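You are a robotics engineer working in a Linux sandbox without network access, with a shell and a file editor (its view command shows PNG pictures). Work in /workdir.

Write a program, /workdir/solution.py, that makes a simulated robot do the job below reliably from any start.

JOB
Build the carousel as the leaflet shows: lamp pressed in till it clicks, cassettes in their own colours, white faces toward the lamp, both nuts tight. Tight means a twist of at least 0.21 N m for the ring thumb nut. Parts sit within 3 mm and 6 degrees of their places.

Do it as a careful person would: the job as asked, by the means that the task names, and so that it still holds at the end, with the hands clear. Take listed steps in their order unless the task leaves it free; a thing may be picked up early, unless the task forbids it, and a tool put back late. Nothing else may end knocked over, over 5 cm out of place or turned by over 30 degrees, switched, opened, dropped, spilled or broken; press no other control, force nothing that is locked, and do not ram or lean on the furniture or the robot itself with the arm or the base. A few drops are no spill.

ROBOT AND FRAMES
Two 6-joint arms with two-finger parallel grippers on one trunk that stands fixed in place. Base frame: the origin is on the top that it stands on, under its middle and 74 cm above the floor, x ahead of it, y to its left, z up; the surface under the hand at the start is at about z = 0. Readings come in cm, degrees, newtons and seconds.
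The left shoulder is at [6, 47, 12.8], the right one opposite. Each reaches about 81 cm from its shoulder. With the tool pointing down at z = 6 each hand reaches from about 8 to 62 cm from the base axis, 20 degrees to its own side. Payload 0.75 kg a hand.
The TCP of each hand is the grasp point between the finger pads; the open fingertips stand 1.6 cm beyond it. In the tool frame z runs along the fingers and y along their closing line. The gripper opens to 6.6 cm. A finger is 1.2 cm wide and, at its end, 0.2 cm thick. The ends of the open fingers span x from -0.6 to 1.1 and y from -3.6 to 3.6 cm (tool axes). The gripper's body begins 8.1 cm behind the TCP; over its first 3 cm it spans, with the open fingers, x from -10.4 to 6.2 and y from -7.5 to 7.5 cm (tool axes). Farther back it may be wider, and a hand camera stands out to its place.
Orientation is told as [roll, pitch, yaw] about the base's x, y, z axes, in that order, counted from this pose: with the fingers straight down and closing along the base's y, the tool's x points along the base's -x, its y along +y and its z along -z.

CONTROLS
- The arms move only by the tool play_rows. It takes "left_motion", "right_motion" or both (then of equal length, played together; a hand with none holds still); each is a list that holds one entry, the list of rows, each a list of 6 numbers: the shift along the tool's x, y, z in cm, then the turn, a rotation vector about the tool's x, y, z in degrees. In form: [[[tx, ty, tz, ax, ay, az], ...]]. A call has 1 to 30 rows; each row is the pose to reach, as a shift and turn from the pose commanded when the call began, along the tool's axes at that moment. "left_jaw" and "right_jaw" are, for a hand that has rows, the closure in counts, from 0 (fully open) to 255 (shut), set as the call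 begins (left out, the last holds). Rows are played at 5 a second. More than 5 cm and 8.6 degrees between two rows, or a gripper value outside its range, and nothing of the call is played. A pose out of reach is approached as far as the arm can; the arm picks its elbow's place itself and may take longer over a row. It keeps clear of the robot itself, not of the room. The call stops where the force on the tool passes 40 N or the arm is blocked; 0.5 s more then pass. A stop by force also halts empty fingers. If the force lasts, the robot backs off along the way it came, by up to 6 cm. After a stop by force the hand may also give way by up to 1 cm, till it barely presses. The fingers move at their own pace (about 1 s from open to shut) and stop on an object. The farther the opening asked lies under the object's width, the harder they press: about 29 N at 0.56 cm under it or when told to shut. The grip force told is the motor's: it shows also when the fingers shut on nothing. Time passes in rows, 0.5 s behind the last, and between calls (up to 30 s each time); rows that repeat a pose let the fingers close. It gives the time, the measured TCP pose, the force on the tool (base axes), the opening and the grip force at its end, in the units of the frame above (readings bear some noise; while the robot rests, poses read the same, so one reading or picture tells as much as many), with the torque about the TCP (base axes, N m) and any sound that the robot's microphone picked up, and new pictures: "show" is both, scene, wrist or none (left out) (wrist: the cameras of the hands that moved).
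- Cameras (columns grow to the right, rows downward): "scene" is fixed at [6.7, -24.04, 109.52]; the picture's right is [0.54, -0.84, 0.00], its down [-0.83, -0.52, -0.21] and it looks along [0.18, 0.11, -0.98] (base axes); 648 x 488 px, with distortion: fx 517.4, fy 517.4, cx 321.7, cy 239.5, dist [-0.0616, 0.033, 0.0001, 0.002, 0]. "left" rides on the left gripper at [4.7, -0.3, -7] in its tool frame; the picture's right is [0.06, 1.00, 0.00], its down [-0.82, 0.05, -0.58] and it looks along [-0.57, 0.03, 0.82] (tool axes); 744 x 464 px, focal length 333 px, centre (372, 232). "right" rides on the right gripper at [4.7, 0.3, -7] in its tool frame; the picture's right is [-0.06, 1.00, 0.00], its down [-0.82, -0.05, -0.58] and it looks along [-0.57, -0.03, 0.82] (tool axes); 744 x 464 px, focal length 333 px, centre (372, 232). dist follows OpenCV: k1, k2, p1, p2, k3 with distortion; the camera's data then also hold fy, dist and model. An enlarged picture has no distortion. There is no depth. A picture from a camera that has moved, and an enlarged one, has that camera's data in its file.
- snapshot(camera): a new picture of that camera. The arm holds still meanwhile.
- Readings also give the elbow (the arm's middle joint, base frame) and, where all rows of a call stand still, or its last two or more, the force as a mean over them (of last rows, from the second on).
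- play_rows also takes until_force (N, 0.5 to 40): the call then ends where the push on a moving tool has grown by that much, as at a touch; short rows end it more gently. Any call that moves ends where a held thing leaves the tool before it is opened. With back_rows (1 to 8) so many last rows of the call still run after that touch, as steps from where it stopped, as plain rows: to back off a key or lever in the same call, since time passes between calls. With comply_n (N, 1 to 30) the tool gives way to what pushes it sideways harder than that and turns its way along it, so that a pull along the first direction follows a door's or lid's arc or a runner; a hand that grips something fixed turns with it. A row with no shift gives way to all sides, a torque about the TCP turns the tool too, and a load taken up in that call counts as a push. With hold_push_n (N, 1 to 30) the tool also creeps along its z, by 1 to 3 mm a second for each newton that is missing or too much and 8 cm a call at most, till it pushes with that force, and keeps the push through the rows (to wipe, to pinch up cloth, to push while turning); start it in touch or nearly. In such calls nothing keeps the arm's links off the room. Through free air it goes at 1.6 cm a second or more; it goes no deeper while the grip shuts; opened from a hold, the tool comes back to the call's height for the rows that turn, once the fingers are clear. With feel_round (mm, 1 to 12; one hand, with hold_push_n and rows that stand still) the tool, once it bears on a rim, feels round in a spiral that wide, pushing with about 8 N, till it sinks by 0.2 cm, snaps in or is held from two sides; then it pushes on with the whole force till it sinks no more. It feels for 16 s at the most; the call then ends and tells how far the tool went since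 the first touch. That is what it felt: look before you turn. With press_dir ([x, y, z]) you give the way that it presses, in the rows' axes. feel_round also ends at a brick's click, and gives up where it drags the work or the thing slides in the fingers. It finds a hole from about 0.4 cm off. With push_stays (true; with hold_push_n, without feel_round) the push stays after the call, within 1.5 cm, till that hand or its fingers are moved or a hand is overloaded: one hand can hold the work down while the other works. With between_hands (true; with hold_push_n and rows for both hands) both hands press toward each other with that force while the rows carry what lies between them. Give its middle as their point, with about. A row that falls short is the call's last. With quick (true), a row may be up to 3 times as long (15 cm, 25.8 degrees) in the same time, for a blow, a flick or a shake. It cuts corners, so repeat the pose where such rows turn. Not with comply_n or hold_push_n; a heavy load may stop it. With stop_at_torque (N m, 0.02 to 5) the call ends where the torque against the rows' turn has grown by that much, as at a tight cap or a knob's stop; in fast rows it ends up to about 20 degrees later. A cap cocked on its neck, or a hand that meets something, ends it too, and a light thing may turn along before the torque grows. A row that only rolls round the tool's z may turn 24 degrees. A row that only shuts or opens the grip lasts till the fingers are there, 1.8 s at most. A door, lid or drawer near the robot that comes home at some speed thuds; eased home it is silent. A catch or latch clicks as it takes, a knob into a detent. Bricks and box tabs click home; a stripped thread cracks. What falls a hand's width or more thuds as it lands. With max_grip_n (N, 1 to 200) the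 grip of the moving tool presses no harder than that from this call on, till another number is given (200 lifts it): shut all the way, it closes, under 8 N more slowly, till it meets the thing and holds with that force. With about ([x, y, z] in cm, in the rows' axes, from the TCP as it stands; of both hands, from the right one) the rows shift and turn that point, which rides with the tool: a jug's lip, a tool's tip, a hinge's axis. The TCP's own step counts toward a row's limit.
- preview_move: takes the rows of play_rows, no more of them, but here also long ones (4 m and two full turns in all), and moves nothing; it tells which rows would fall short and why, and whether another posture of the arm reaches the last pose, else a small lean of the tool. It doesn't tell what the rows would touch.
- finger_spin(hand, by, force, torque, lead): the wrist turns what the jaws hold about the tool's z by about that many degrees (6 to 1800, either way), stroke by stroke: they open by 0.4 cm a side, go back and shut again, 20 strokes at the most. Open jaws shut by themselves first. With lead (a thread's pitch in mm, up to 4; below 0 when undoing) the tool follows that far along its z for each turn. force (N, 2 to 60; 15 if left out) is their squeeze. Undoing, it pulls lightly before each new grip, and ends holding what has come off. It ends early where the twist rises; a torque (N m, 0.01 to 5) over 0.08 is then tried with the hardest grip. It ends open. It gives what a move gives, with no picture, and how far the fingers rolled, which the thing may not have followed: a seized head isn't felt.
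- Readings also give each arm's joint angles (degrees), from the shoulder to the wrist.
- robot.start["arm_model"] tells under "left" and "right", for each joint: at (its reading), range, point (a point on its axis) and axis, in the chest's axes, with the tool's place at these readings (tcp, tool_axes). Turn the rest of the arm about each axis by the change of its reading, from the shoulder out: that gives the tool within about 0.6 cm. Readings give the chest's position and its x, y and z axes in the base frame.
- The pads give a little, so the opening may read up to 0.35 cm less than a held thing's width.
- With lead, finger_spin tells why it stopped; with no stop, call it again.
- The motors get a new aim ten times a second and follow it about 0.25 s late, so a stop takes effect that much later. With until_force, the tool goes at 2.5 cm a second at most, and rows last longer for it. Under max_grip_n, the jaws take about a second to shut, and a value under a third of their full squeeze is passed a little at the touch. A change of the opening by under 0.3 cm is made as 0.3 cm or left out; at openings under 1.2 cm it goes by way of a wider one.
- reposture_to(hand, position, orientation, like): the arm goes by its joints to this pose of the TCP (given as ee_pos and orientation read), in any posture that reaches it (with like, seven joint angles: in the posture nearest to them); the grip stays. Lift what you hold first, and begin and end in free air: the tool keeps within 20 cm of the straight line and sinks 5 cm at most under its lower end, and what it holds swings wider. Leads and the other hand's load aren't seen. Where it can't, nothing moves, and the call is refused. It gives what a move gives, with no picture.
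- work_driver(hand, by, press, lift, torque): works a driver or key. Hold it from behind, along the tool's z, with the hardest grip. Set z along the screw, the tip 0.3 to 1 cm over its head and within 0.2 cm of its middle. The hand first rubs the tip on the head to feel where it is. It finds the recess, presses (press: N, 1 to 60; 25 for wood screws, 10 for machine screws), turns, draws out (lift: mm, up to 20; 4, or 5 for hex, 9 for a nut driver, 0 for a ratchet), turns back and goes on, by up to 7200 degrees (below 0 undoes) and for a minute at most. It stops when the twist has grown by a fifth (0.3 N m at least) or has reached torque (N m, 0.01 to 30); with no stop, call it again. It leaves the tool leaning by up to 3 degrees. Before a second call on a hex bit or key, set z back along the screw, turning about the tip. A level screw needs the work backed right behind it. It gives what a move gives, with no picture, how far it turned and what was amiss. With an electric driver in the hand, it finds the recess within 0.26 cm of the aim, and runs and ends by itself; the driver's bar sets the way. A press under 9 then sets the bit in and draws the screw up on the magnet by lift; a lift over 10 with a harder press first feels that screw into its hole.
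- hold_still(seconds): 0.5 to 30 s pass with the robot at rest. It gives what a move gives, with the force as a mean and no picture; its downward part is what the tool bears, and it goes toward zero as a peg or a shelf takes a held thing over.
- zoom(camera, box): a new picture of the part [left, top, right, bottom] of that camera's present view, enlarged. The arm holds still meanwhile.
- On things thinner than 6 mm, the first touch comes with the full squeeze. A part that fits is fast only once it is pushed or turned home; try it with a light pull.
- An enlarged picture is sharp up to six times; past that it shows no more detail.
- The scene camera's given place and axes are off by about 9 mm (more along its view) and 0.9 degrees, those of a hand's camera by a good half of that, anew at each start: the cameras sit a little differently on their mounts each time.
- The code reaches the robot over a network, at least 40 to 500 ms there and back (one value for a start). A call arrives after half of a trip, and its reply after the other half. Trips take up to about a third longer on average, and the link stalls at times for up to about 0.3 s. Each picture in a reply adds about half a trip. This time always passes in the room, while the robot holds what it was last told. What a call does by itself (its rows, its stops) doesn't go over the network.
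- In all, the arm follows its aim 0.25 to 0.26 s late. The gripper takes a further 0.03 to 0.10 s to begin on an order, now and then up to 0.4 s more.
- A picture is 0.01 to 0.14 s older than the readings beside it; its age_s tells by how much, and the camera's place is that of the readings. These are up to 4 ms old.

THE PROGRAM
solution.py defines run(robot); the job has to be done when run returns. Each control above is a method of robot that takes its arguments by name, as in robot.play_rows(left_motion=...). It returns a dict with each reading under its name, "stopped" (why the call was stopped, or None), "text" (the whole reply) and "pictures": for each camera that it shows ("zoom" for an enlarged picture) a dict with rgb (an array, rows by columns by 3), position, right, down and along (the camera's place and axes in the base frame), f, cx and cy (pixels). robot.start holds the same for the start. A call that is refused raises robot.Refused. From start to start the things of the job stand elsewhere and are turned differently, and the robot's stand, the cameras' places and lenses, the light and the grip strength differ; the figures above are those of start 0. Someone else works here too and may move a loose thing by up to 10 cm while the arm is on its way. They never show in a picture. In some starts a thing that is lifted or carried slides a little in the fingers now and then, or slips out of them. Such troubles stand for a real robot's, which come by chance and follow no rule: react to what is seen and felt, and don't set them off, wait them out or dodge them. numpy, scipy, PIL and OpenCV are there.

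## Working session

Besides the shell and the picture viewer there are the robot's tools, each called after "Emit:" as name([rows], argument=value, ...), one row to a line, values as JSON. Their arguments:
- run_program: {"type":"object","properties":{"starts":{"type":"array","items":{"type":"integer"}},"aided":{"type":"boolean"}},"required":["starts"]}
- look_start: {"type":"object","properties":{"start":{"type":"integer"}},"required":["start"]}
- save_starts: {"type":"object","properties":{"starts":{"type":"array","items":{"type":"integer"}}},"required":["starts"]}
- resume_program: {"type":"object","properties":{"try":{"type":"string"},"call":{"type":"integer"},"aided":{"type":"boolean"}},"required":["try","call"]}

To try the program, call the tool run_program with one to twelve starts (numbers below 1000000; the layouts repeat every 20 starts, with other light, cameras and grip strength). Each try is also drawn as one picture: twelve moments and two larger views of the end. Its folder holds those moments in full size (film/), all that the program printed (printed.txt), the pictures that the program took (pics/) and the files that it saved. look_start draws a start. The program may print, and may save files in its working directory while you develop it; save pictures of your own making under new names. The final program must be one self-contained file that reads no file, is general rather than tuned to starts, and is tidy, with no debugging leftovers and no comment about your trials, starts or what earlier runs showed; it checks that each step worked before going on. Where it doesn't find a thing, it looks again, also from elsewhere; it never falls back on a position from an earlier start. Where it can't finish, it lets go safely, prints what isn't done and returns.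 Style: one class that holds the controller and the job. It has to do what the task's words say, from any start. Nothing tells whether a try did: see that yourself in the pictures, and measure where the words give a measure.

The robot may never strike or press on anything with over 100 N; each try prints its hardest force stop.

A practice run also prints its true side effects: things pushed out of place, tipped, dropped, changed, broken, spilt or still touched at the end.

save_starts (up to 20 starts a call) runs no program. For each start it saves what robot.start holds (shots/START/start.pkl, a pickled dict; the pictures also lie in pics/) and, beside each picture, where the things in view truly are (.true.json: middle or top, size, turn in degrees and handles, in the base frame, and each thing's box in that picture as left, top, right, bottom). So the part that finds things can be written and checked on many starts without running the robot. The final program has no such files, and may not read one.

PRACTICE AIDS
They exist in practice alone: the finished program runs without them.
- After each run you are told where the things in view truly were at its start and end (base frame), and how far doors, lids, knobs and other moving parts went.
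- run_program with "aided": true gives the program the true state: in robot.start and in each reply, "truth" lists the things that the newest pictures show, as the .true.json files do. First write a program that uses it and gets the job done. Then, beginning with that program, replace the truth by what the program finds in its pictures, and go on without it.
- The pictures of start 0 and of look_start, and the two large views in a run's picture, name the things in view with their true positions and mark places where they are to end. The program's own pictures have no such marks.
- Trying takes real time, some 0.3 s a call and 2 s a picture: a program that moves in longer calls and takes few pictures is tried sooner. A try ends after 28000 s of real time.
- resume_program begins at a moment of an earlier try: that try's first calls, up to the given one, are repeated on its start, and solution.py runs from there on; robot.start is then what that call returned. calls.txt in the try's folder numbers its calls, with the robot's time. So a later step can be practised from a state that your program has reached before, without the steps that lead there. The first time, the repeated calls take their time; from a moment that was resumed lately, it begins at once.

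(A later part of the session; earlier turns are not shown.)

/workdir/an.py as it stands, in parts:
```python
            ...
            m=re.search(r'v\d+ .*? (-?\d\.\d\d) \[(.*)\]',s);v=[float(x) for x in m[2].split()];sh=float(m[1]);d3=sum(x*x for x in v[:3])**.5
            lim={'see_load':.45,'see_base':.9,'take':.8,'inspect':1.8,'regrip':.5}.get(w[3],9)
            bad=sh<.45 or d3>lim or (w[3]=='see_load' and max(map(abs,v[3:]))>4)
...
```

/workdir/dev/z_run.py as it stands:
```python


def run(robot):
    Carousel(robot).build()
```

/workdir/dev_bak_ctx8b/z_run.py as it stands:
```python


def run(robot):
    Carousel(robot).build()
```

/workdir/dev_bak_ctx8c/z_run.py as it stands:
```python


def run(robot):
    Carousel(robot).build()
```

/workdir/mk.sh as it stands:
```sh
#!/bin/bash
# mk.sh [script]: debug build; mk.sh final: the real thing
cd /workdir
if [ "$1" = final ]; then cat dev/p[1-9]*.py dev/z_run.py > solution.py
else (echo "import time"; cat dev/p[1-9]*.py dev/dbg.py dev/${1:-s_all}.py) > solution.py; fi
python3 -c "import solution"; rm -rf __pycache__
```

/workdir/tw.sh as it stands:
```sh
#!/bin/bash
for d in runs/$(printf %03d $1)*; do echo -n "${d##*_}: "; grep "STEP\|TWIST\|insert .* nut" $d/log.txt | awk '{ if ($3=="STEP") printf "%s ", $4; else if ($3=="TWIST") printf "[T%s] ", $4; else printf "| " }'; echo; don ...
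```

Emit:
resume_program(try="runs/055_start84", call=478)

```text
start 84: the program ran to its end; ended at 1100 s after 260 calls; force stops 0; side effects: none; picture: runs/056_start84/film.png
truly, at the start (base frame, cm): carousel base middle [36.6, -20.7, 7.2], turned -172.0 degrees; red strip cassette middle [37.5, 10.7, 5.5], turned 117.0 degrees; orange strip cassette middle [44.8, -51.0, 5.5], turned -90.0 degrees; yellow strip cassette middle [24.2, 17.4, 5.5], turned -168.0 degrees; green strip cassette middle [47.9, -44.3, 5.5], turned 95.0 degrees; teal strip cassette middle [44.8, -57.0, 5.5], turned -90.0 degrees; blue strip cassette middle [28.7, 17.2, 5.5], turned 81.0 degrees; purple strip cassette middle [44.8, -45.0, 5.5], turned -90.0 degrees; brown strip cassette middle [25.1, 4.3, 5.5], turned 39.0 degrees; filter sleeve middle [44.2, 11.7, 6.1], turned -90.0 degrees; carousel top ring middle [30.5, -48.0, 2.5], turned -90.0 degrees; arc lamp middle [44.2, 0.7, 5.7], turned -90.0 degrees; ring thumb nut middle [30.7, 8.9, 1.4], turned 171.0 degrees; ring thumb nut middle [26.0, -1.7, 1.4], turned 134.0 degrees; lamp tray middle [35.7, 6.7, 1.1], turned -90.0 degrees; teal test t-shirt middle [50.0, 35.6, 2.8], its own corners (two of the hem, then the upper outer ends) [[56.3, 33.8, 0.2], [53.4, 42.5, 0.2], [50.4, 45.2, 0.1], [54.4, 27.4, 0.1]], the middle of its top edge [40.0, 37.7, 0.2], 20% lying open
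truly, at the end (base frame, cm): carousel base middle [36.5, -21.4, 7.2], turned -162.0 degrees; red strip cassette middle [40.9, -15.2, 7.0], turned -36.0 degrees; orange strip cassette middle [36.4, -13.8, 7.0], turned 0.0 degrees; yellow strip cassette middle [32.0, -15.2, 7.0], turned 36.0 degrees; green strip cassette middle [29.3, -19.1, 7.0], turned 73.0 degrees; teal strip cassette middle [32.0, -27.6, 7.0], turned 145.0 degrees; blue strip cassette middle [36.6, -29.0, 7.0], turned -180.0 degrees; purple strip cassette middle [40.9, -27.5, 7.0], turned -144.0 degrees; brown strip cassette middle [43.7, -23.7, 7.0], turned -108.0 degrees; filter sleeve middle [36.5, -21.4, 7.6], turned -148.0 degrees; carousel top ring middle [36.5, -21.3, 13.4], turned 18.0 degrees; arc lamp middle [36.5, -21.4, 7.2], turned -88.0 degrees; ring thumb nut middle [43.7, -19.0, 13.8], turned 51.0 degrees; ring thumb nut middle [29.3, -23.8, 13.8], turned 98.0 degrees; ring tray middle [35.0, -48.0, 1.1], turned -90.0 degrees; teal test t-shirt middle [50.0, 35.6, 2.8], its own corners (two of the hem, then the upper outer ends) [[56.3, 33.8, 0.2], [53.4, 42.5, 0.2], [50.4, 45.2, 0.1], [54.4, 27.4, 0.1]], the middle of its top edge [40.0, 37.7, 0.2], 20% lying open
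```

```bash
cd /workdir && grep -v "grip [0-9]\|settle\|STEP" runs/056_start84/log.txt | sed 's/; the commanded pose.*//; s/ F \[.*//; s/  */ /g' | awk '/fit (see_base|regrip)/{ printf "%s:%s ", substr($6,1,5), $8; next } /regrip .* nut True/{printf "R\n"; next} {print}' | cut -c1-150 | head -80; ./tw.sh 56
```

```text
 480 675.5 fit inspect v0 first nut 0.67 [ 0.23 -0.12 0.51 0.11 -0.14 -3.3 ]
 480 675.5 inspect first nut right
 480 675.5 plan first nut right True 0.08 grasp [0. 0. 2.05] tilt 0.00
 483 678.4 fit take v1 first nut 0.62 [ 0.07 -0.01 -0.28 0.1 0.02 0.07]
 488 684.0 descend right 0.00
 491 687.4 take right first nut True
 494 690.8 fit see_load v2 first nut 0.60 [ 0.04 0.06 -0.16 -0.06 0.53 -0.16]
 494 690.8 load True [-0.11 0. 2.17] [ 126.9 -126.93 -0. ] 3.04
top:0.77 top:0.79  497 693.5 fit bring_over v3 first nut 0.59 [ 0. -0. 0.01 0. -0.01 0. ]
 500 696.8 bring_over first nut True
top:0.72  506 706.0 fit sight_nut v4 first nut 0.70 [ 0.01 -0.07 -0.02 0.19 0.32 0.66]
R
top:0.73  512 716.4 fit sight_nut v5 first nut 0.70 [-0.01 0.02 -0.11 -0.1 0.13 1.73]
R
top:0.71  518 726.8 fit sight_nut v6 first nut 0.69 [ 0.05 -0. -0.03 0.22 0.24 1.62]
R
 525 738.4 DRAGGED 1.00
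top:0.70  528 742.5 fit sight_nut v7 first nut 0.64 [-0.05 -0.03 -0.12 -0.31 -0.34 9.3 ]
R
top:0.71  534 752.4 fit sight_nut v8 first nut 0.65 [ 0.01 0.02 -0.09 0.32 -0.03 2. ]
R
top:0.72  540 762.4 fit sight_nut v9 first nut 0.65 [ 0. -0.01 -0.1 0.19 0.11 -2.5 ]
R
 547 775.0 DRAGGED -2.50
top:0.40  550 778.8 fit sight_nut v10 first nut 0.21 [ 0.25 -0.11 -0.33 -0.88 0. -2.51]
 550 778.8 fit sight_nut v10 first nut 0.15 [ 0.06 -0.06 0.1 -0.14 0.64 7.77]
 550 778.8 fit sight_nut v10 first nut 0.20 [ 0.04 -0.36 -0.55 -0.11 -0.35 6.1 ]
 558 795.1 find_base_again None
top:0.72 top:0.72  567 807.0 fit sight_nut v14 first nut 0.43 [ 0.24 0. 0.5 -0. 0.5 -0.61]
 567 807.0 fit sight_nut v14 first nut 0.66 [-0.05 -0.02 0.02 -0.1 0.21 12.81]
R
top:0.71  573 817.3 fit sight_nut v15 first nut 0.69 [-0.01 -0.01 -0.17 0.07 -0.23 -1.44]
R
top:0.72  579 829.2 fit sight_nut v16 first nut 0.67 [ 0.01 0.01 -0.02 0.09 -0.15 -0.9 ]
R
top:0.69  585 841.2 fit sight_nut v17 first nut 0.68 [ 0. -0.01 -0.05 0.11 -0.06 2.28]
R
top:0.70  591 854.5 fit sight_nut v18 first nut 0.67 [-0. 0.01 -0.02 -0.27 0.12 8.1 ]
R
 594 859.9 < play_rows stopped in row 7 (right hand): the torque grew by the amount asked
 594 859.9 TWIST 0.28 [0.11, -0.16, -0.25] [-2.0, -1.2, -0.9]
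 599 865.9 screw_on first nut True
 599 865.9 insert first nut None
 601 868.8 fit inspect v19 second nut 0.52 [-0.35 -0.19 0.63 -0.35 -0.01 76.43]
 601 868.8 fit inspect v19 second nut 0.57 [ 0.09 -0.12 0.1 -5.37 -3.43 1.77]
 601 868.8 inspect second nut left
 601 868.8 plan second nut left False 4.22 grasp [0. 0. 2.05] tilt 0.00
 604 874.3 fit take v20 second nut 0.60 [ 0.02 -0.08 -0.08 -0.03 -0.21 1.74]
 609 880.0 descend left 0.00
 612 883.5 take left second nut True
 612 883.5 resting_place [13.4 -0.2 0. ] 0.00
 618 897.6 fit see_load v21 second nut 0.56 [ 0.03 -0.04 -0.18 0.01 0.47 -0.19]
 618 897.6 load True [-0.03 0.01 2.09] [ -55.19 -171. -0.86] 2.88
 622 902.2 < play_rows stopped in row 3 (left hand): FORCE; 
 623 903.8 < play_rows stopped in row 3 (left hand): FORCE; 
 623 903.8 descend left 0.48
 625 907.3 set_down left None
 629 916.6 fit inspect v22 second nut 0.61 [-0.01 -0.12 0.32 0.26 -0.03 0.2 ]
 629 916.6 inspect second nut right
 629 916.6 plan second nut right True 0.04 grasp [0. 0. 2.05] tilt 0.00
 632 919.6 fit take v23 second nut 0.64 [ 0.07 0.05 -0.38 -0.13 -0.07 -0.33]
 637 924.9 descend right 0.00
 640 928.5 take right second nut True
 643 933.2 fit see_load v24 second nut 0.59 [ 0.08 0.04 -0.18 -0.75 0.53 0.73]
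 643 933.2 load True [ 0.02 -0. 2.16] [ 144.99 -105.84 -1.64] 2.88
top:0.80 top:0.80  646 936.0 fit bring_over v25 second nut 0.59 [-0.01 -0. 0.01 0. -0. -0. ]
 649 939.5 bring_over second nut True
top:0.65  655 948.8 fit sight_nut v26 second nut 0.65 [-0.03 -0.11 -0.04 0.04 0.55 -0.12]
R
top:0.67  661 959.7 fit sight_nut v27 second nut 0.64 [-0. 0. -0.11 0.11 0.29 0.27]
R
top:0.66  667 970.0 fit sight_nut v28 second nut 0.66 [ 0. 0.02 -0.08 0.02 0.08 -0.51]
R
 674 981.4 DRAGGED 1.60
top:0.66  677 985.5 fit sight_nut v29 second nut 0.59 [-0.15 0.62 -0.04 -0.52 0.01 22.69]
 685 1001.7 find_base_again None
top:0.70 top:0.70  691 1011.0 fit sight_nut v33 second nut 0.67 [ 0.02 -0.01 0.03 0.01 -0.05 17.89]
R
top:0.69  697 1022.1 fit sight_nut v34 second nut 0.66 [-0.01 0.01 -0.16 0.56 0.01 11.17]
R
start84: [T0.28] 0.22 0.36 0.42 | [T0.28] 0.32 0.40 | 
```

```bash
cd /workdir; sed -i "s/'regrip':.5/'sight_nut':.5/" an.py; ./mk.sh
```

```text
(no output)
```

Emit:
run_program(starts=[87,88,89,90,91,92,93])

```text
start 87: the program ran to its end; ended at 1004 s after 701 calls; force stops 0; side effects: none; picture: runs/057_start87/film.png
truly, at the start (base frame, cm): carousel base middle [22.3, -20.5, 7.2], turned -10.0 degrees; red strip cassette middle [36.8, -2.6, 5.5], turned 95.0 degrees; orange strip cassette middle [44.8, -51.0, 5.5], turned -90.0 degrees; yellow strip cassette middle [28.9, 16.4, 5.5], turned 173.0 degrees; green strip cassette middle [44.8, -39.0, 5.5], turned -90.0 degrees; teal strip cassette middle [44.8, -57.0, 5.5], turned -90.0 degrees; blue strip cassette middle [38.7, 15.9, 5.5], turned 141.0 degrees; purple strip cassette middle [44.8, -45.0, 5.5], turned -90.0 degrees; brown strip cassette middle [23.7, 16.4, 5.5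], turned -85.0 degrees; filter sleeve middle [39.8, 6.6, 6.1], turned -163.0 degrees; carousel top ring middle [33.5, -44.8, 2.2], turned 87.0 degrees; arc lamp middle [43.5, 0.0, 5.7], turned -90.0 degrees; ring thumb nut middle [29.9, -2.5, 1.4], turned -172.0 degrees; ring thumb nut middle [22.8, 6.2, 1.4], turned -13.0 degrees; lamp tray middle [35.0, 6.0, 1.1], turned -90.0 degrees; light carousel leaflet middle [61.2, -18.6, 13.3], turned -90.0 degrees
truly, at the end (base frame, cm): carousel base middle [22.3, -20.7, 7.2], turned -10.0 degrees; red strip cassette middle [15.5, -24.1, 7.0], turned 116.0 degrees; orange strip cassette middle [18.8, -27.5, 7.0], turned 152.0 degrees; yellow strip cassette middle [23.4, -28.3, 7.0], turned -173.0 degrees; green strip cassette middle [27.6, -26.2, 7.0], turned -136.0 degrees; teal strip cassette middle [29.2, -17.3, 7.0], turned -64.0 degrees; blue strip cassette middle [26.0, -14.0, 7.0], turned -28.0 degrees; purple strip cassette middle [21.2, -13.2, 7.0], turned 8.0 degrees; brown strip cassette middle [17.1, -15.3, 7.0], turned 44.0 degrees; filter sleeve middle [22.3, -20.6, 7.6], turned 156.0 degrees; carousel top ring middle [22.3, -20.7, 13.4], turned 170.0 degrees; arc lamp middle [22.3, -20.7, 7.2], turned -70.0 degrees; ring thumb nut middle [29.8, -22.1, 13.8], turned -156.0 degrees; ring thumb nut middle [14.8, -19.4, 13.8], turned 37.0 degrees; ring tray middle [35.0, -48.0, 1.1], turned -90.0 degrees; teal test t-shirt middle [50.0, 35.6, 2.8], its own corners (two of the hem, then the upper outer ends) [[56.3, 33.8, 0.2], [53.4, 42.5, 0.2], [50.4, 45.2, 0.1], [54.4, 27.4, 0.1]], the middle of its top edge [40.0, 37.7, 0.2], 20% lying open
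The carousel is built.

start 88: the program ran to its end; ended at 978 s after 708 calls; force stops 0; side effects: none; picture: runs/057_start88/film.png
truly, at the start (base frame, cm): carousel base middle [31.8, -21.1, 7.2], turned -92.0 degrees; red strip cassette middle [24.5, 15.6, 5.5], turned 64.0 degrees; orange strip cassette middle [44.8, -51.0, 5.5], turned -90.0 degrees; yellow strip cassette middle [34.9, 16.7, 5.5], turned -47.0 degrees; green strip cassette middle [44.8, -39.0, 5.5], turned -90.0 degrees; teal strip cassette middle [44.8, -57.0, 5.5], turned -90.0 degrees; blue strip cassette middle [39.2, -3.0, 5.5], turned 179.0 degrees; purple strip cassette middle [44.8, -45.0, 5.5], turned -90.0 degrees; brown strip cassette middle [27.7, -4.4, 5.5], turned 42.0 degrees; filter sleeve middle [23.7, 7.5, 6.1], turned 79.0 degrees; carousel top ring middle [32.3, -56.5, 2.5], turned -91.0 degrees; arc lamp middle [43.5, 0.0, 5.7], turned -90.0 degrees; ring thumb nut middle [39.1, 1.0, 1.4], turned -73.0 degrees; ring thumb nut middle [36.3, 9.5, 1.4], turned -104.0 degrees; lamp tray middle [35.0, 6.0, 1.1], turned -90.0 degrees; light carousel leaflet middle [61.6, -20.3, 13.3], turned -88.0 degrees
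truly, at the end (base frame, cm): carousel base middle [31.8, -21.1, 7.2], turned -91.0 degrees; red strip cassette middle [27.4, -14.9, 7.0], turned 35.0 degrees; orange strip cassette middle [24.6, -18.7, 7.0], turned 71.0 degrees; yellow strip cassette middle [24.4, -23.3, 7.0], turned 107.0 degrees; green strip cassette middle [27.2, -27.2, 7.0], turned 143.0 degrees; blue strip cassette middle [38.9, -23.6, 7.0], turned -109.0 degrees; purple strip cassette middle [39.0, -18.9, 7.0], turned -73.0 degrees; brown strip cassette middle [36.3, -15.0, 7.0], turned -37.0 degrees; filter sleeve middle [31.8, -21.1, 7.6], turned 48.0 degrees; carousel top ring middle [31.7, -21.0, 13.4], turned -91.0 degrees; arc lamp middle [31.8, -21.1, 7.2], turned -92.0 degrees; ring thumb nut middle [31.9, -13.5, 13.8], turned -78.0 degrees; ring thumb nut middle [31.6, -28.7, 13.8], turned 150.0 degrees; ring tray middle [35.0, -48.0, 1.1], turned -90.0 degrees; teal test t-shirt middle [50.0, 35.6, 2.8], its own corners (two of the hem, then the upper outer ends) [[56.3, 33.8, 0.2], [53.4, 42.5, 0.2], [50.4, 45.2, 0.1], [54.4, 27.4, 0.1]], the middle of its top edge [40.0, 37.7, 0.2], 20% lying open; black coupling middle [51.5, -47.3, 0.9], turned 148.0 degrees
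The carousel is built.

start 89: the program ran to its end; ended at 964 s after 691 calls; force stops 0; side effects: none; picture: runs/057_start89/film.png
truly, at the start (base frame, cm): carousel base middle [30.4, -21.2, 7.2], turned -91.0 degrees; red strip cassette middle [47.8, 12.4, 5.5], turned -68.0 degrees; orange strip cassette middle [47.4, -58.2, 5.5], turned 87.0 degrees; yellow strip cassette middle [36.4, 15.6, 5.5], turned -33.0 degrees; green strip cassette middle [47.8, -45.7, 5.5], turned 81.0 degrees; teal strip cassette middle [47.4, -50.4, 5.5], turned -110.0 degrees; blue strip cassette middle [31.1, 17.2, 5.5], turned -107.0 degrees; purple strip cassette middle [47.4, -41.9, 5.5], turned -176.0 degrees; brown strip cassette middle [37.3, 6.7, 5.5], turned 65.0 degrees; filter sleeve middle [42.3, 16.1, 6.1], turned 18.0 degrees; carousel top ring middle [32.0, -43.9, 2.4], turned -80.0 degrees; arc lamp middle [44.4, 0.5, 5.7], turned -90.0 degrees; ring thumb nut middle [25.7, -0.9, 1.4], turned 33.0 degrees; ring thumb nut middle [26.5, 6.1, 1.4], turned 111.0 degrees; lamp tray middle [35.9, 6.5, 1.1], turned -90.0 degrees; light carousel leaflet middle [62.6, -20.7, 13.3], turned -91.0 degrees
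truly, at the end (base frame, cm): carousel base middle [30.4, -21.2, 7.2], turned -91.0 degrees; red strip cassette middle [26.0, -15.0, 7.0], turned 35.0 degrees; orange strip cassette middle [23.2, -18.8, 7.0], turned 71.0 degrees; yellow strip cassette middle [23.2, -23.5, 7.0], turned 107.0 degrees; green strip cassette middle [25.9, -27.3, 7.0], turned 143.0 degrees; teal strip cassette middle [34.8, -27.5, 7.0], turned -144.0 degrees; blue strip cassette middle [37.6, -23.8, 7.0], turned -109.0 degrees; purple strip cassette middle [37.7, -19.1, 7.0], turned -73.0 degrees; brown strip cassette middle [35.0, -15.2, 7.0], turned -37.0 degrees; filter sleeve middle [30.5, -21.3, 7.6], turned -43.0 degrees; carousel top ring middle [30.4, -21.3, 13.4], turned -91.0 degrees; arc lamp middle [30.4, -21.2, 7.2], turned -92.0 degrees; ring thumb nut middle [30.3, -28.8, 13.8], turned -22.0 degrees; ring thumb nut middle [30.6, -13.6, 13.8], turned 126.0 degrees; ring tray middle [34.9, -48.0, 1.1], turned -90.0 degrees; teal test t-shirt middle [50.0, 35.6, 2.8], its own corners (two of the hem, then the upper outer ends) [[56.3, 33.8, 0.2], [53.4, 42.5, 0.2], [50.4, 45.2, 0.1], [54.4, 27.4, 0.1]], the middle of its top edge [40.0, 37.7, 0.2], 20% lying open
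The carousel is built.

start 90: the program ran to its end; ended at 1158 s after 706 calls; force stops 0; side effects: none; picture: runs/057_start90/film.png
truly, at the start (base frame, cm): carousel base middle [29.6, -20.5, 7.2], turned -99.0 degrees; red strip cassette middle [37.7, 0.6, 5.5], turned -60.0 degrees; orange strip cassette middle [44.8, -51.0, 5.5], turned -90.0 degrees; yellow strip cassette middle [47.0, 16.4, 5.5], turned -97.0 degrees; green strip cassette middle [44.8, -39.0, 5.5], turned -90.0 degrees; teal strip cassette middle [44.8, -57.0, 5.5], turned -90.0 degrees; blue strip cassette middle [25.7, -2.3, 5.5], turned -171.0 degrees; purple strip cassette middle [44.8, -45.0, 5.5], turned -90.0 degrees; brown strip cassette middle [29.5, 4.9, 5.5], turned 30.0 degrees; filter sleeve middle [38.4, 8.4, 6.1], turned -138.0 degrees; carousel top ring middle [30.9, -51.8, 2.3], turned -62.0 degrees; arc lamp middle [43.9, 0.0, 5.7], turned -92.0 degrees; ring thumb nut middle [26.3, 9.8, 1.4], turned 73.0 degrees; ring thumb nut middle [26.0, 16.2, 1.4], turned 71.0 degrees; lamp tray middle [35.5, 6.2, 1.1], turned -92.0 degrees; light carousel leaflet middle [62.1, -18.6, 13.3], turned -88.0 degrees
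truly, at the end (base frame, cm): carousel base middle [29.6, -20.5, 7.2], turned -99.0 degrees; red strip cassette middle [26.1, -13.8, 7.0], turned 27.0 degrees; orange strip cassette middle [22.9, -17.1, 7.0], turned 63.0 degrees; yellow strip cassette middle [22.1, -21.7, 7.0], turned 99.0 degrees; green strip cassette middle [24.2, -25.9, 7.0], turned 135.0 degrees; teal strip cassette middle [33.1, -27.3, 7.0], turned -153.0 degrees; blue strip cassette middle [36.4, -24.0, 7.0], turned -117.0 degrees; purple strip cassette middle [37.2, -19.3, 7.0], turned -81.0 degrees; brown strip cassette middle [35.0, -15.1, 7.0], turned -45.0 degrees; filter sleeve middle [29.6, -20.5, 7.6], turned 168.0 degrees; carousel top ring middle [29.5, -20.5, 13.4], turned -99.0 degrees; arc lamp middle [29.6, -20.5, 7.2], turned -85.0 degrees; ring thumb nut middle [28.4, -28.0, 13.8], turned -16.0 degrees; ring thumb nut middle [30.8, -13.0, 13.8], turned 15.0 degrees; ring tray middle [35.0, -48.0, 1.1], turned -90.0 degrees; teal test t-shirt middle [50.0, 35.6, 2.8], its own corners (two of the hem, then the upper outer ends) [[56.3, 33.8, 0.2], [53.4, 42.5, 0.2], [50.4, 45.2, 0.1], [54.4, 27.4, 0.1]], the middle of its top edge [40.0, 37.7, 0.2], 20% lying open
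The carousel is built.

start 91: the program ran to its end; ended at 1113 s after 797 calls; force stops 0; side effects: none; picture: runs/057_start91/film.png
truly, at the start (base frame, cm): carousel base middle [27.4, -21.0, 7.2], turned 94.0 degrees; red strip cassette middle [36.7, 4.5, 5.5], turned 112.0 degrees; orange strip cassette middle [44.8, -51.0, 5.5], turned -90.0 degrees; yellow strip cassette middle [29.6, 15.3, 5.5], turned 82.0 degrees; green strip cassette middle [47.7, -40.6, 5.5], turned -93.0 degrees; teal strip cassette middle [46.2, -59.7, 5.5], turned 6.0 degrees; blue strip cassette middle [24.1, 8.8, 5.5], turned -111.0 degrees; purple strip cassette middle [44.8, -45.0, 5.5], turned -90.0 degrees; brown strip cassette middle [26.1, 18.1, 5.5], turned 114.0 degrees; filter sleeve middle [36.7, 16.6, 6.1], turned -174.0 degrees; carousel top ring middle [32.3, -46.3, 2.5], turned -100.0 degrees; arc lamp middle [40.9, 1.0, 5.7], turned -96.0 degrees; ring thumb nut middle [23.5, 13.9, 1.4], turned -96.0 degrees; ring thumb nut middle [37.8, 9.9, 1.4], turned -150.0 degrees; lamp tray middle [33.1, 7.8, 1.1], turned -96.0 degrees; light carousel leaflet middle [60.8, -20.9, 13.3], turned -90.0 degrees
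truly, at the end (base frame, cm): carousel base middle [27.4, -21.1, 7.2], turned 94.0 degrees; red strip cassette middle [32.3, -26.9, 7.0], turned -140.0 degrees; orange strip cassette middle [34.8, -22.9, 7.0], turned -104.0 degrees; yellow strip cassette middle [34.5, -18.3, 7.0], turned -68.0 degrees; green strip cassette middle [31.5, -14.7, 7.0], turned -32.0 degrees; teal strip cassette middle [22.6, -15.3, 7.0], turned 40.0 degrees; blue strip cassette middle [20.0, -19.2, 7.0], turned 76.0 degrees; purple strip cassette middle [20.3, -23.9, 7.0], turned 112.0 degrees; brown strip cassette middle [23.4, -27.5, 7.0], turned 148.0 degrees; filter sleeve middle [27.4, -21.1, 7.6], turned 130.0 degrees; carousel top ring middle [27.5, -21.1, 13.4], turned -86.0 degrees; arc lamp middle [27.4, -21.1, 7.2], turned -105.0 degrees; ring thumb nut middle [26.9, -13.5, 13.8], turned -129.0 degrees; ring thumb nut middle [27.9, -28.6, 13.8], turned 112.0 degrees; ring tray middle [35.0, -48.0, 1.1], turned -90.0 degrees; teal test t-shirt middle [50.0, 35.6, 2.8], its own corners (two of the hem, then the upper outer ends) [[56.3, 33.8, 0.2], [53.4, 42.5, 0.2], [50.4, 45.2, 0.1], [54.4, 27.4, 0.1]], the middle of its top edge [40.0, 37.7, 0.2], 20% lying open
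The carousel is built.

start 92: the program ran to its end; ended at 1092 s after 765 calls; force stops 0; side effects: none; picture: runs/057_start92/film.png
truly, at the start (base frame, cm): carousel base middle [34.9, -21.5, 7.2], turned 77.0 degrees; red strip cassette middle [36.4, 7.5, 5.5], turned -173.0 degrees; orange strip cassette middle [26.9, -41.5, 5.5], turned -19.0 degrees; yellow strip cassette middle [38.8, 16.8, 5.5], turned 78.0 degrees; green strip cassette middle [44.8, -39.0, 5.5], turned -90.0 degrees; teal strip cassette middle [44.8, -57.0, 5.5], turned -90.0 degrees; blue strip cassette middle [31.9, 15.4, 5.5], turned -94.0 degrees; purple strip cassette middle [44.8, -45.0, 5.5], turned -90.0 degrees; brown strip cassette middle [37.7, -6.0, 5.5], turned 179.0 degrees; filter sleeve middle [37.4, 0.9, 6.1], turned -5.0 degrees; carousel top ring middle [30.8, -59.4, 2.4], turned 67.0 degrees; arc lamp middle [41.8, -0.3, 5.7], turned -94.0 degrees; ring thumb nut middle [25.5, 18.0, 1.4], turned -141.0 degrees; ring thumb nut middle [26.3, 12.3, 1.4], turned -28.0 degrees; lamp tray middle [33.7, 6.2, 1.1], turned -94.0 degrees; light carousel leaflet middle [61.9, -19.4, 13.3], turned -91.0 degrees
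truly, at the end (base frame, cm): carousel base middle [34.9, -21.5, 7.2], turned 77.0 degrees; red strip cassette middle [37.8, -28.5, 7.0], turned -156.0 degrees; teal strip cassette middle [31.9, -14.6, 7.0], turned 23.0 degrees; blue strip cassette middle [28.4, -17.6, 7.0], turned 59.0 degrees; purple strip cassette middle [27.3, -22.1, 7.0], turned 95.0 degrees; brown strip cassette middle [29.2, -26.4, 7.0], turned 131.0 degrees; filter sleeve middle [35.0, -21.5, 7.6], turned -62.0 degrees; carousel top ring middle [34.9, -21.5, 13.4], turned 77.0 degrees; arc lamp middle [34.9, -21.5, 7.2], turned -48.0 degrees; ring thumb nut middle [33.2, -28.9, 13.8], turned 142.0 degrees; ring thumb nut middle [36.6, -14.1, 13.8], turned -131.0 degrees; ring tray middle [35.0, -48.0, 1.1], turned -90.0 degrees; teal test t-shirt middle [50.0, 35.6, 2.8], its own corners (two of the hem, then the upper outer ends) [[56.3, 33.8, 0.2], [53.4, 42.5, 0.2], [50.4, 45.2, 0.1], [54.4, 27.4, 0.1]], the middle of its top edge [40.0, 37.7, 0.2], 20% lying open; black coupling middle [51.5, -47.3, 0.9], turned 148.0 degrees; black coupling middle [54.9, -47.3, 0.9], turned 43.0 degrees
The carousel is built.

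start 93: the program ran to its end; ended at 948 s after 674 calls; force stops 0; side effects: none; picture: runs/057_start93/film.png
truly, at the start (base frame, cm): carousel base middle [30.2, -26.1, 7.2], turned -95.0 degrees; red strip cassette middle [34.9, 6.7, 5.5], turned -146.0 degrees; orange strip cassette middle [44.8, -56.0, 5.5], turned -90.0 degrees; yellow strip cassette middle [25.4, -8.8, 5.5], turned 16.0 degrees; green strip cassette middle [26.3, -43.6, 5.5], turned -138.0 degrees; teal strip cassette middle [44.8, -62.0, 5.5], turned -90.0 degrees; blue strip cassette middle [38.8, 11.2, 5.5], turned -4.0 degrees; purple strip cassette middle [44.8, -50.0, 5.5], turned -90.0 degrees; brown strip cassette middle [24.3, 11.4, 5.5], turned 173.0 degrees; filter sleeve middle [37.7, -2.2, 6.1], turned -159.0 degrees; carousel top ring middle [29.3, -61.0, 2.2], turned 89.0 degrees; arc lamp middle [43.5, -5.0, 5.7], turned -90.0 degrees; ring thumb nut middle [45.8, 11.3, 1.4], turned -82.0 degrees; ring thumb nut middle [23.6, -1.5, 1.4], turned -25.0 degrees; lamp tray middle [35.0, 1.0, 1.1], turned -90.0 degrees; teal test t-shirt middle [50.0, 30.6, 2.8], its own corners (two of the hem, then the upper outer ends) [[56.3, 28.8, 0.2], [53.4, 37.5, 0.2], [50.4, 40.2, 0.1], [54.4, 22.4, 0.1]], the middle of its top edge [40.0, 32.7, 0.2], 20% lying open
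truly, at the end (base frame, cm): carousel base middle [30.2, -26.2, 7.2], turned -96.0 degrees; red strip cassette middle [26.3, -19.6, 7.0], turned 30.0 degrees; orange strip cassette middle [23.2, -23.2, 7.0], turned 66.0 degrees; yellow strip cassette middle [22.8, -27.8, 7.0], turned 103.0 degrees; green strip cassette middle [25.1, -31.8, 7.0], turned 139.0 degrees; teal strip cassette middle [34.0, -32.7, 7.0], turned -149.0 degrees; blue strip cassette middle [37.2, -29.1, 7.0], turned -113.0 degrees; purple strip cassette middle [37.6, -24.6, 7.0], turned -77.0 degrees; brown strip cassette middle [35.2, -20.5, 7.0], turned -42.0 degrees; filter sleeve middle [30.2, -26.1, 7.6], turned -164.0 degrees; carousel top ring middle [30.2, -26.1, 13.4], turned 84.0 degrees; arc lamp middle [30.2, -26.2, 7.2], turned -93.0 degrees; ring thumb nut middle [30.9, -18.6, 13.8], turned -168.0 degrees; ring thumb nut middle [29.5, -33.7, 13.8], turned -7.0 degrees; ring tray middle [35.0, -53.0, 1.1], turned -90.0 degrees; teal test t-shirt middle [50.0, 30.6, 2.8], its own corners (two of the hem, then the upper outer ends) [[56.3, 28.8, 0.2], [53.4, 37.5, 0.2], [50.4, 40.2, 0.1], [54.4, 22.4, 0.1]], the middle of its top edge [40.0, 32.7, 0.2], 20% lying open
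The carousel is built.
```

```bash
cd /workdir; ./tw.sh 57; python3 an.py 57 | cut -c1-130 | head -50; grep -c find_base_again runs/057*/log.txt
```

```text
start87: [T0.28] 0.12 0.37 | [T0.28] 0.18 0.37 | 
start88: [T0.28] 0.28 0.39 | [T0.28] 0.20 0.35 0.36 0.36 0.29 0.25 0.09 0.10 0.12 0.17 0.23 0.29 | 
start89: [T0.28] 0.22 0.32 0.33 0.27 0.23 0.24 0.15 0.14 0.28 0.35 0.43 | [T0.28] 0.20 0.38 | 
start90: [T0.28] 0.20 0.40 | [T0.28] 0.24 0.46 | 
start91: [T0.28] 0.25 0.41 | [T0.28] 0.18 0.32 0.38 | 
start92: [T0.28] 0.22 0.37 | [T0.28] 0.26 0.39 | 
start93: [T0.28] 0.21 0.41 | [T0.28] 0.23 0.45 | 
== 057_start87  701 1003.9 real 888.55 MB 329 3
   367 fit see_load v72 orange 0.88 [0.1 0.0 -0.5 -0.2 -1.2 -0.5]
   424 < play_rows stopped in row 5 (left hand): the held thing left the tool; the commanded pose is now the measured one
   443 search filter sleeve None
== 057_start88  708 978.2 real 926.17 MB 327 0
== 057_start89  691 964.3 real 889.27 MB 332 3
   604 fit take v112 second nut 0.68 [2.2 0.2 -0.1 0.4 -0.1 -0.1]
   604 take right second nut False
   607 fit inspect v113 second nut 0.72 [2.8 0.2 0.1 -0.2 -0.2 70.7]
== 057_start90  706 1157.6 real 968.56 MB 331 3
   83 fit inspect v25 brown 0.38 [-0.6 -2.4 -0.3 -12.3 3.3 -3.1]
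   184 fit see_load v42 blue 0.88 [-0.0 -0.2 -0.4 -1.2 0.4 -0.1]
   302 fit see_load v63 yellow 0.88 [-0.1 0.1 -0.6 1.1 0.3 0.0]
== 057_start91  797 1112.7 real 1017.22 MB 333 0
== 057_start92  765 1092.1 real 1024.37 MB 341 8
   62 locate second nut False [25.12 17.98 0.57] 2.28 0.06
   489 fit see_base v100 base 0.44 [0.0 -0.0 0.0 0.1 0.0 -0.0]
   520 fit take v105 first nut 0.04 [0.0 0.1 -0.0 -0.0 -0.0 1.5]
   520 take right first nut False
   523 fit inspect v106 first nut 0.00 [0.1 -0.1 0.0 -0.0 -0.0 -0.2]
   523 fit inspect v106 first nut 0.00 [0.1 -0.3 0.0 -0.6 -0.5 0.4]
   523 inspect first nut False
   541 search first nut None
== 057_start93  674 948.2 real 893.23 MB 329 2
   300 fit inspect v62 yellow 0.31 [-0.1 -0.1 0.3 -0.1 -0.0 -0.4]
   300 fit inspect v62 yellow 0.31 [-0.0 -0.0 0.0 0.0 0.0 0.0]
runs/057_start87/log.txt:0
runs/057_start88/log.txt:1
runs/057_start89/log.txt:0
runs/057_start90/log.txt:0
runs/057_start91/log.txt:0
runs/057_start92/log.txt:0
runs/057_start93/log.txt:0
```

```bash
cd /workdir; grep -B9 -A9 find_base_again runs/057_start88/log.txt | cut -c1-130; echo; grep "in_place\|insert" runs/057_start92/log.txt | grep "green\|yellow\|orange" | cut -c1-110
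```

```text
 514  670.9    fit see_base v97 top ring 0.79 [-0.05  0.11 -0.04 -0.08  0.03 -0.09]
 517  673.4    fit see_base v98 top ring 0.80 [-0.    0.01 -0.01 -0.02 -0.07  0.02]
 517  673.4    fit bring_over v98 first nut 0.57 [ 0.    0.   -0.02 -0.    0.   -0.  ]
 520  676.7    settle True [-0.06 -0.    0.05  0.24 -0.02  0.26]
 520  676.7 bring_over first nut True F [-0.2 -1.   3.4]
 526  684.7    grip 4.05 -> 4.03
 528  687.7    fit see_base v99 top ring 0.63 [ 0.01 -0.06  0.   -0.28 -0.63  0.09]
 528  687.7    fit sight_nut v99 first nut 0.67 [ 0.14 -0.07  0.04 -0.08  0.72  9.52]
 529  688.8    grip 4.05 -> 4.06
 537  705.3 find_base_again None F [-4.4 -5.1 -3.5]
 539  710.8    fit see_base v102 top ring 0.70 [ 0.21  0.21 -0.02 -0.3  -0.55 -0.06]
 545  716.9    settle True [-0.06 -0.    0.08  0.    0.07 -0.04]
 546  716.9    fit see_base v103 top ring 0.71 [ 0.   -0.01  0.    0.02 -0.02 -0.09]
 546  716.9    fit sight_nut v103 first nut 0.68 [ 0.12 -0.1   0.08 -0.05  0.71  9.13]
 547  718.2 regrip first nut True F [0.7 1.3 4.3]
 548  719.8    grip 0 -> 3.00
 550  723.7    grip 4.05 -> 4.06
 552  726.7    fit see_base v104 top ring 0.66 [-0.02 -0.01  0.01 -0.02 -0.12 -0.18]
 552  726.7    fit sight_nut v104 first nut 0.68 [ 0.03  0.01 -0.14  0.33  0.24  7.36]

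 268  380.6    fit in_place v62 green cassette 0.82 [ 0.03  0.08 -0.18  0.06 -0.06  0.54]
 268  380.6 in_place green cassette True F [-0.3  1.  -4.9]
 271  383.2 insert green cassette None F [8.8 7.7 2.7]
 323  453.2    fit in_place v71 yellow cassette 0.75 [-0.02 -0.04  0.03  0.   -0.    0.13]
 323  453.2 in_place yellow cassette True F [ 0.2 -0.4 -3.7]
 326  456.0 insert yellow cassette None F [8.8 8.4 1.8]
 352  489.9    fit in_place v77 orange cassette 0.75 [-0.    0.06  0.03  0.01 -0.01 -1.08]
 352  489.9 in_place orange cassette True F [ 1.  -0.1 -6.4]
 355  492.6 insert orange cassette None F [ 0.9  0.9 -4.3]
```

View /workdir/runs/057_start92/film.png

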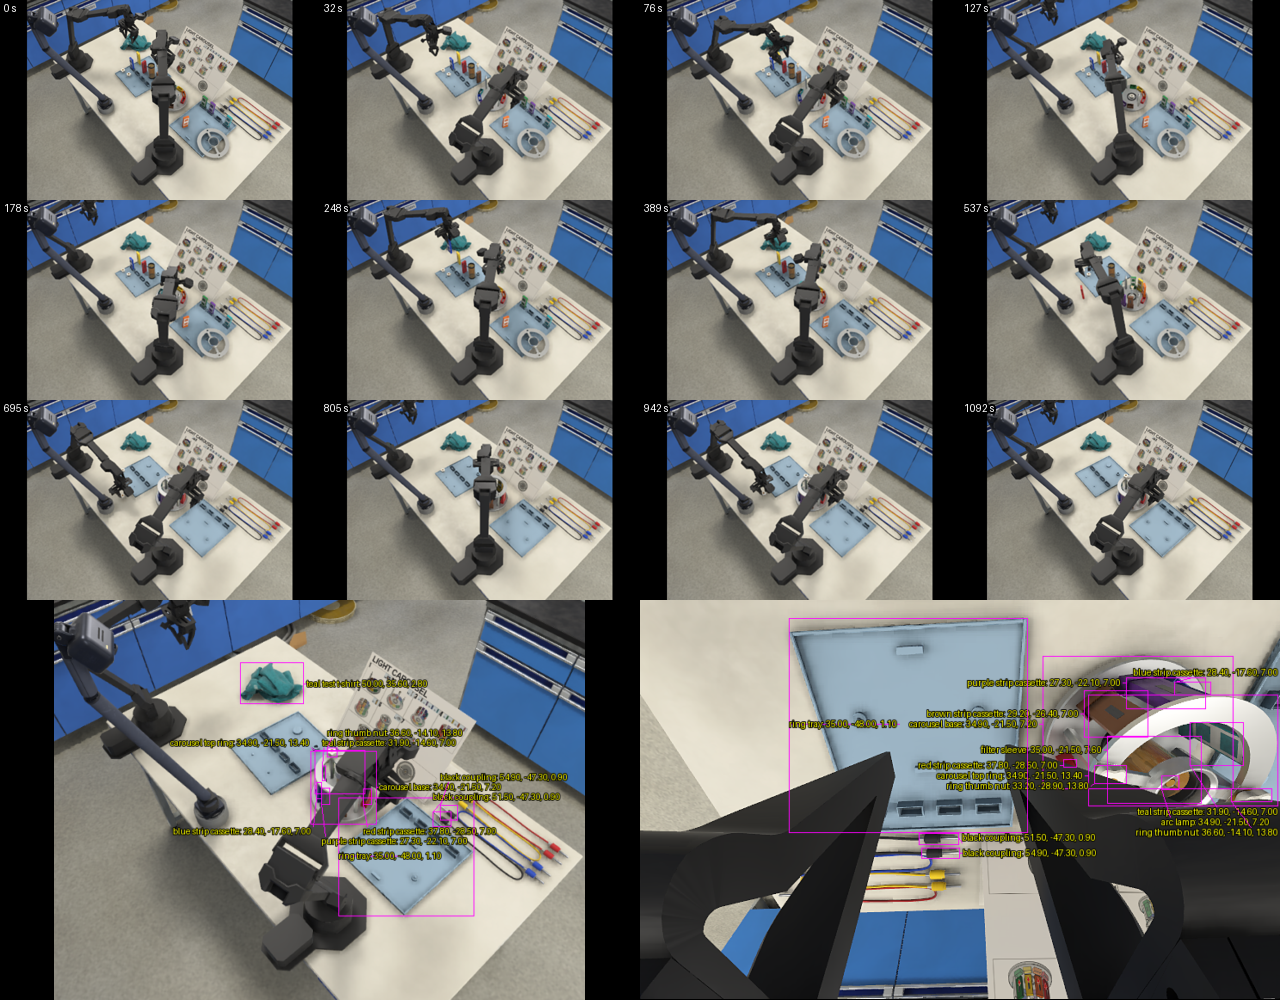

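```bash
cd /workdir && cp -r dev dev_bak_ctx8d && ./mk.sh final; wc -l solution.py; python3 -c "import solution; print('imports ok')"; grep -n "^class \|^import \|^from " solution.py; awk 'length>120' solution.py | wc -l; grep -n -i "open(\|pickle\|truth\|debug\|trial\|\brun [0-9]\|start [0-9]\|TODO\|print(" solution.py | cut -c1-150; sed -n 1,16p solution.py; grep -n "#" solution.py | grep -v "# ---" | cut -c1-150; tail -5 solution.py; md5sum solution.py
```

```text
1808 solution.py
imports ok
5:from types import SimpleNamespace as Record
7:import cv2
8:import numpy as np
9:from scipy.optimize import least_squares
10:from scipy.spatial import ConvexHull
11:from scipy.spatial.transform import Rotation
1035:class Carousel:
0
1792:                print(f"The {arm.name} hand could not be cleared: {trouble}.")
1800:            print("The carousel is built.")
1803:            print(f"Stopped, because {trouble}. Not done: {missing}.")
"""Build the light carousel: lamp, eight cassettes, filter sleeve, top ring and two thumb nuts.

Lengths are in cm, angles in degrees; poses are 4 x 4 matrices.
"""
from types import SimpleNamespace as Record

import cv2
import numpy as np
from scipy.optimize import least_squares
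from scipy.spatial import ConvexHull
from scipy.spatial.transform import Rotation

# ---------------------------------------------------------------- poses

DOWN = np.diag([-1.0, 1.0, -1.0])

96:TINGES = {  # hue, its tolerance, and the least saturation
569:STIFFNESS = np.array([200, 225, 450, 100, 140, 26])  # N m per radian
686:LEAFLET = Record(x=51.0, y=-21.0, half_width=38.0, top=29.0)  # the room that is left to the leaflet behind the trays
689:SURE = 0.55  # the support from the pictures at which a search ends
690:DETOUR = 4.0  # the drawback of setting a thing down on the way
691:TOUCH = -0.1  # the room at which the gripper surely touches something
692:NUT_HOLD = 2.05  # how high above its foot a nut is held
693:STROKE = 144.0  # the wrist's roll to either side in turning a nut
694:TIGHT = 0.28  # N m: the 0.21 that is asked for, with a margin for the wrist's friction
695:FIRM = 0.37  # N m: the twist that is aimed at
697:              "left": ((0, 25, 38), (-50, 10, 36), (50, 10, 36))}  # facing, pitch, distance
699:            "left": ((25, 28, 20), (55, 42, 35), (72, 40, -40))}  # azimuth and distance from the shoulder, facing
700:GRIPPER_BODY = np.r_[  # points on its rail, on its cameras' housings and round the wrist, in the tool's frame
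706:Trouble = RuntimeError  # raised where the job can't go on
727:        colour=None,  # the stuff by which it is told from others
728:        probes=(),  # what the pictures should show, and not show, round its axis
729:        floor=FLOOR,  # the height of its foot when it stands on the bench
730:        yaws=(0,),  # the turns about its axis that look different
731:        wobble=0.5, topple=110,  # how far it may lean when it stands, and when it has tumbled
733:        well_seen=0.66,  # the share of its edges that is found when it is fitted well in the hand
734:        grasps=(),  # tool poses in its frame, each with its drawback
735:        waists=(),  # where along its axis it is held when it has tumbled
736:        width=0.0, spare=0.0,  # what the fingers hold, and how much wider they open
737:        slant=2.5,  # how far the hand may lean from its axis in putting it in
738:        goals=(), entry=0.0, leeway=0.12,  # its places on the base, the height at which it meets them, how exactly
739:        detours=0)  # how reluctantly it is set down on the way
        self.clear_hands()


def run(robot):
    Carousel(robot).build()
cb8fddc5f1e88a2ccd83e8200d1f2973  solution.py
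```

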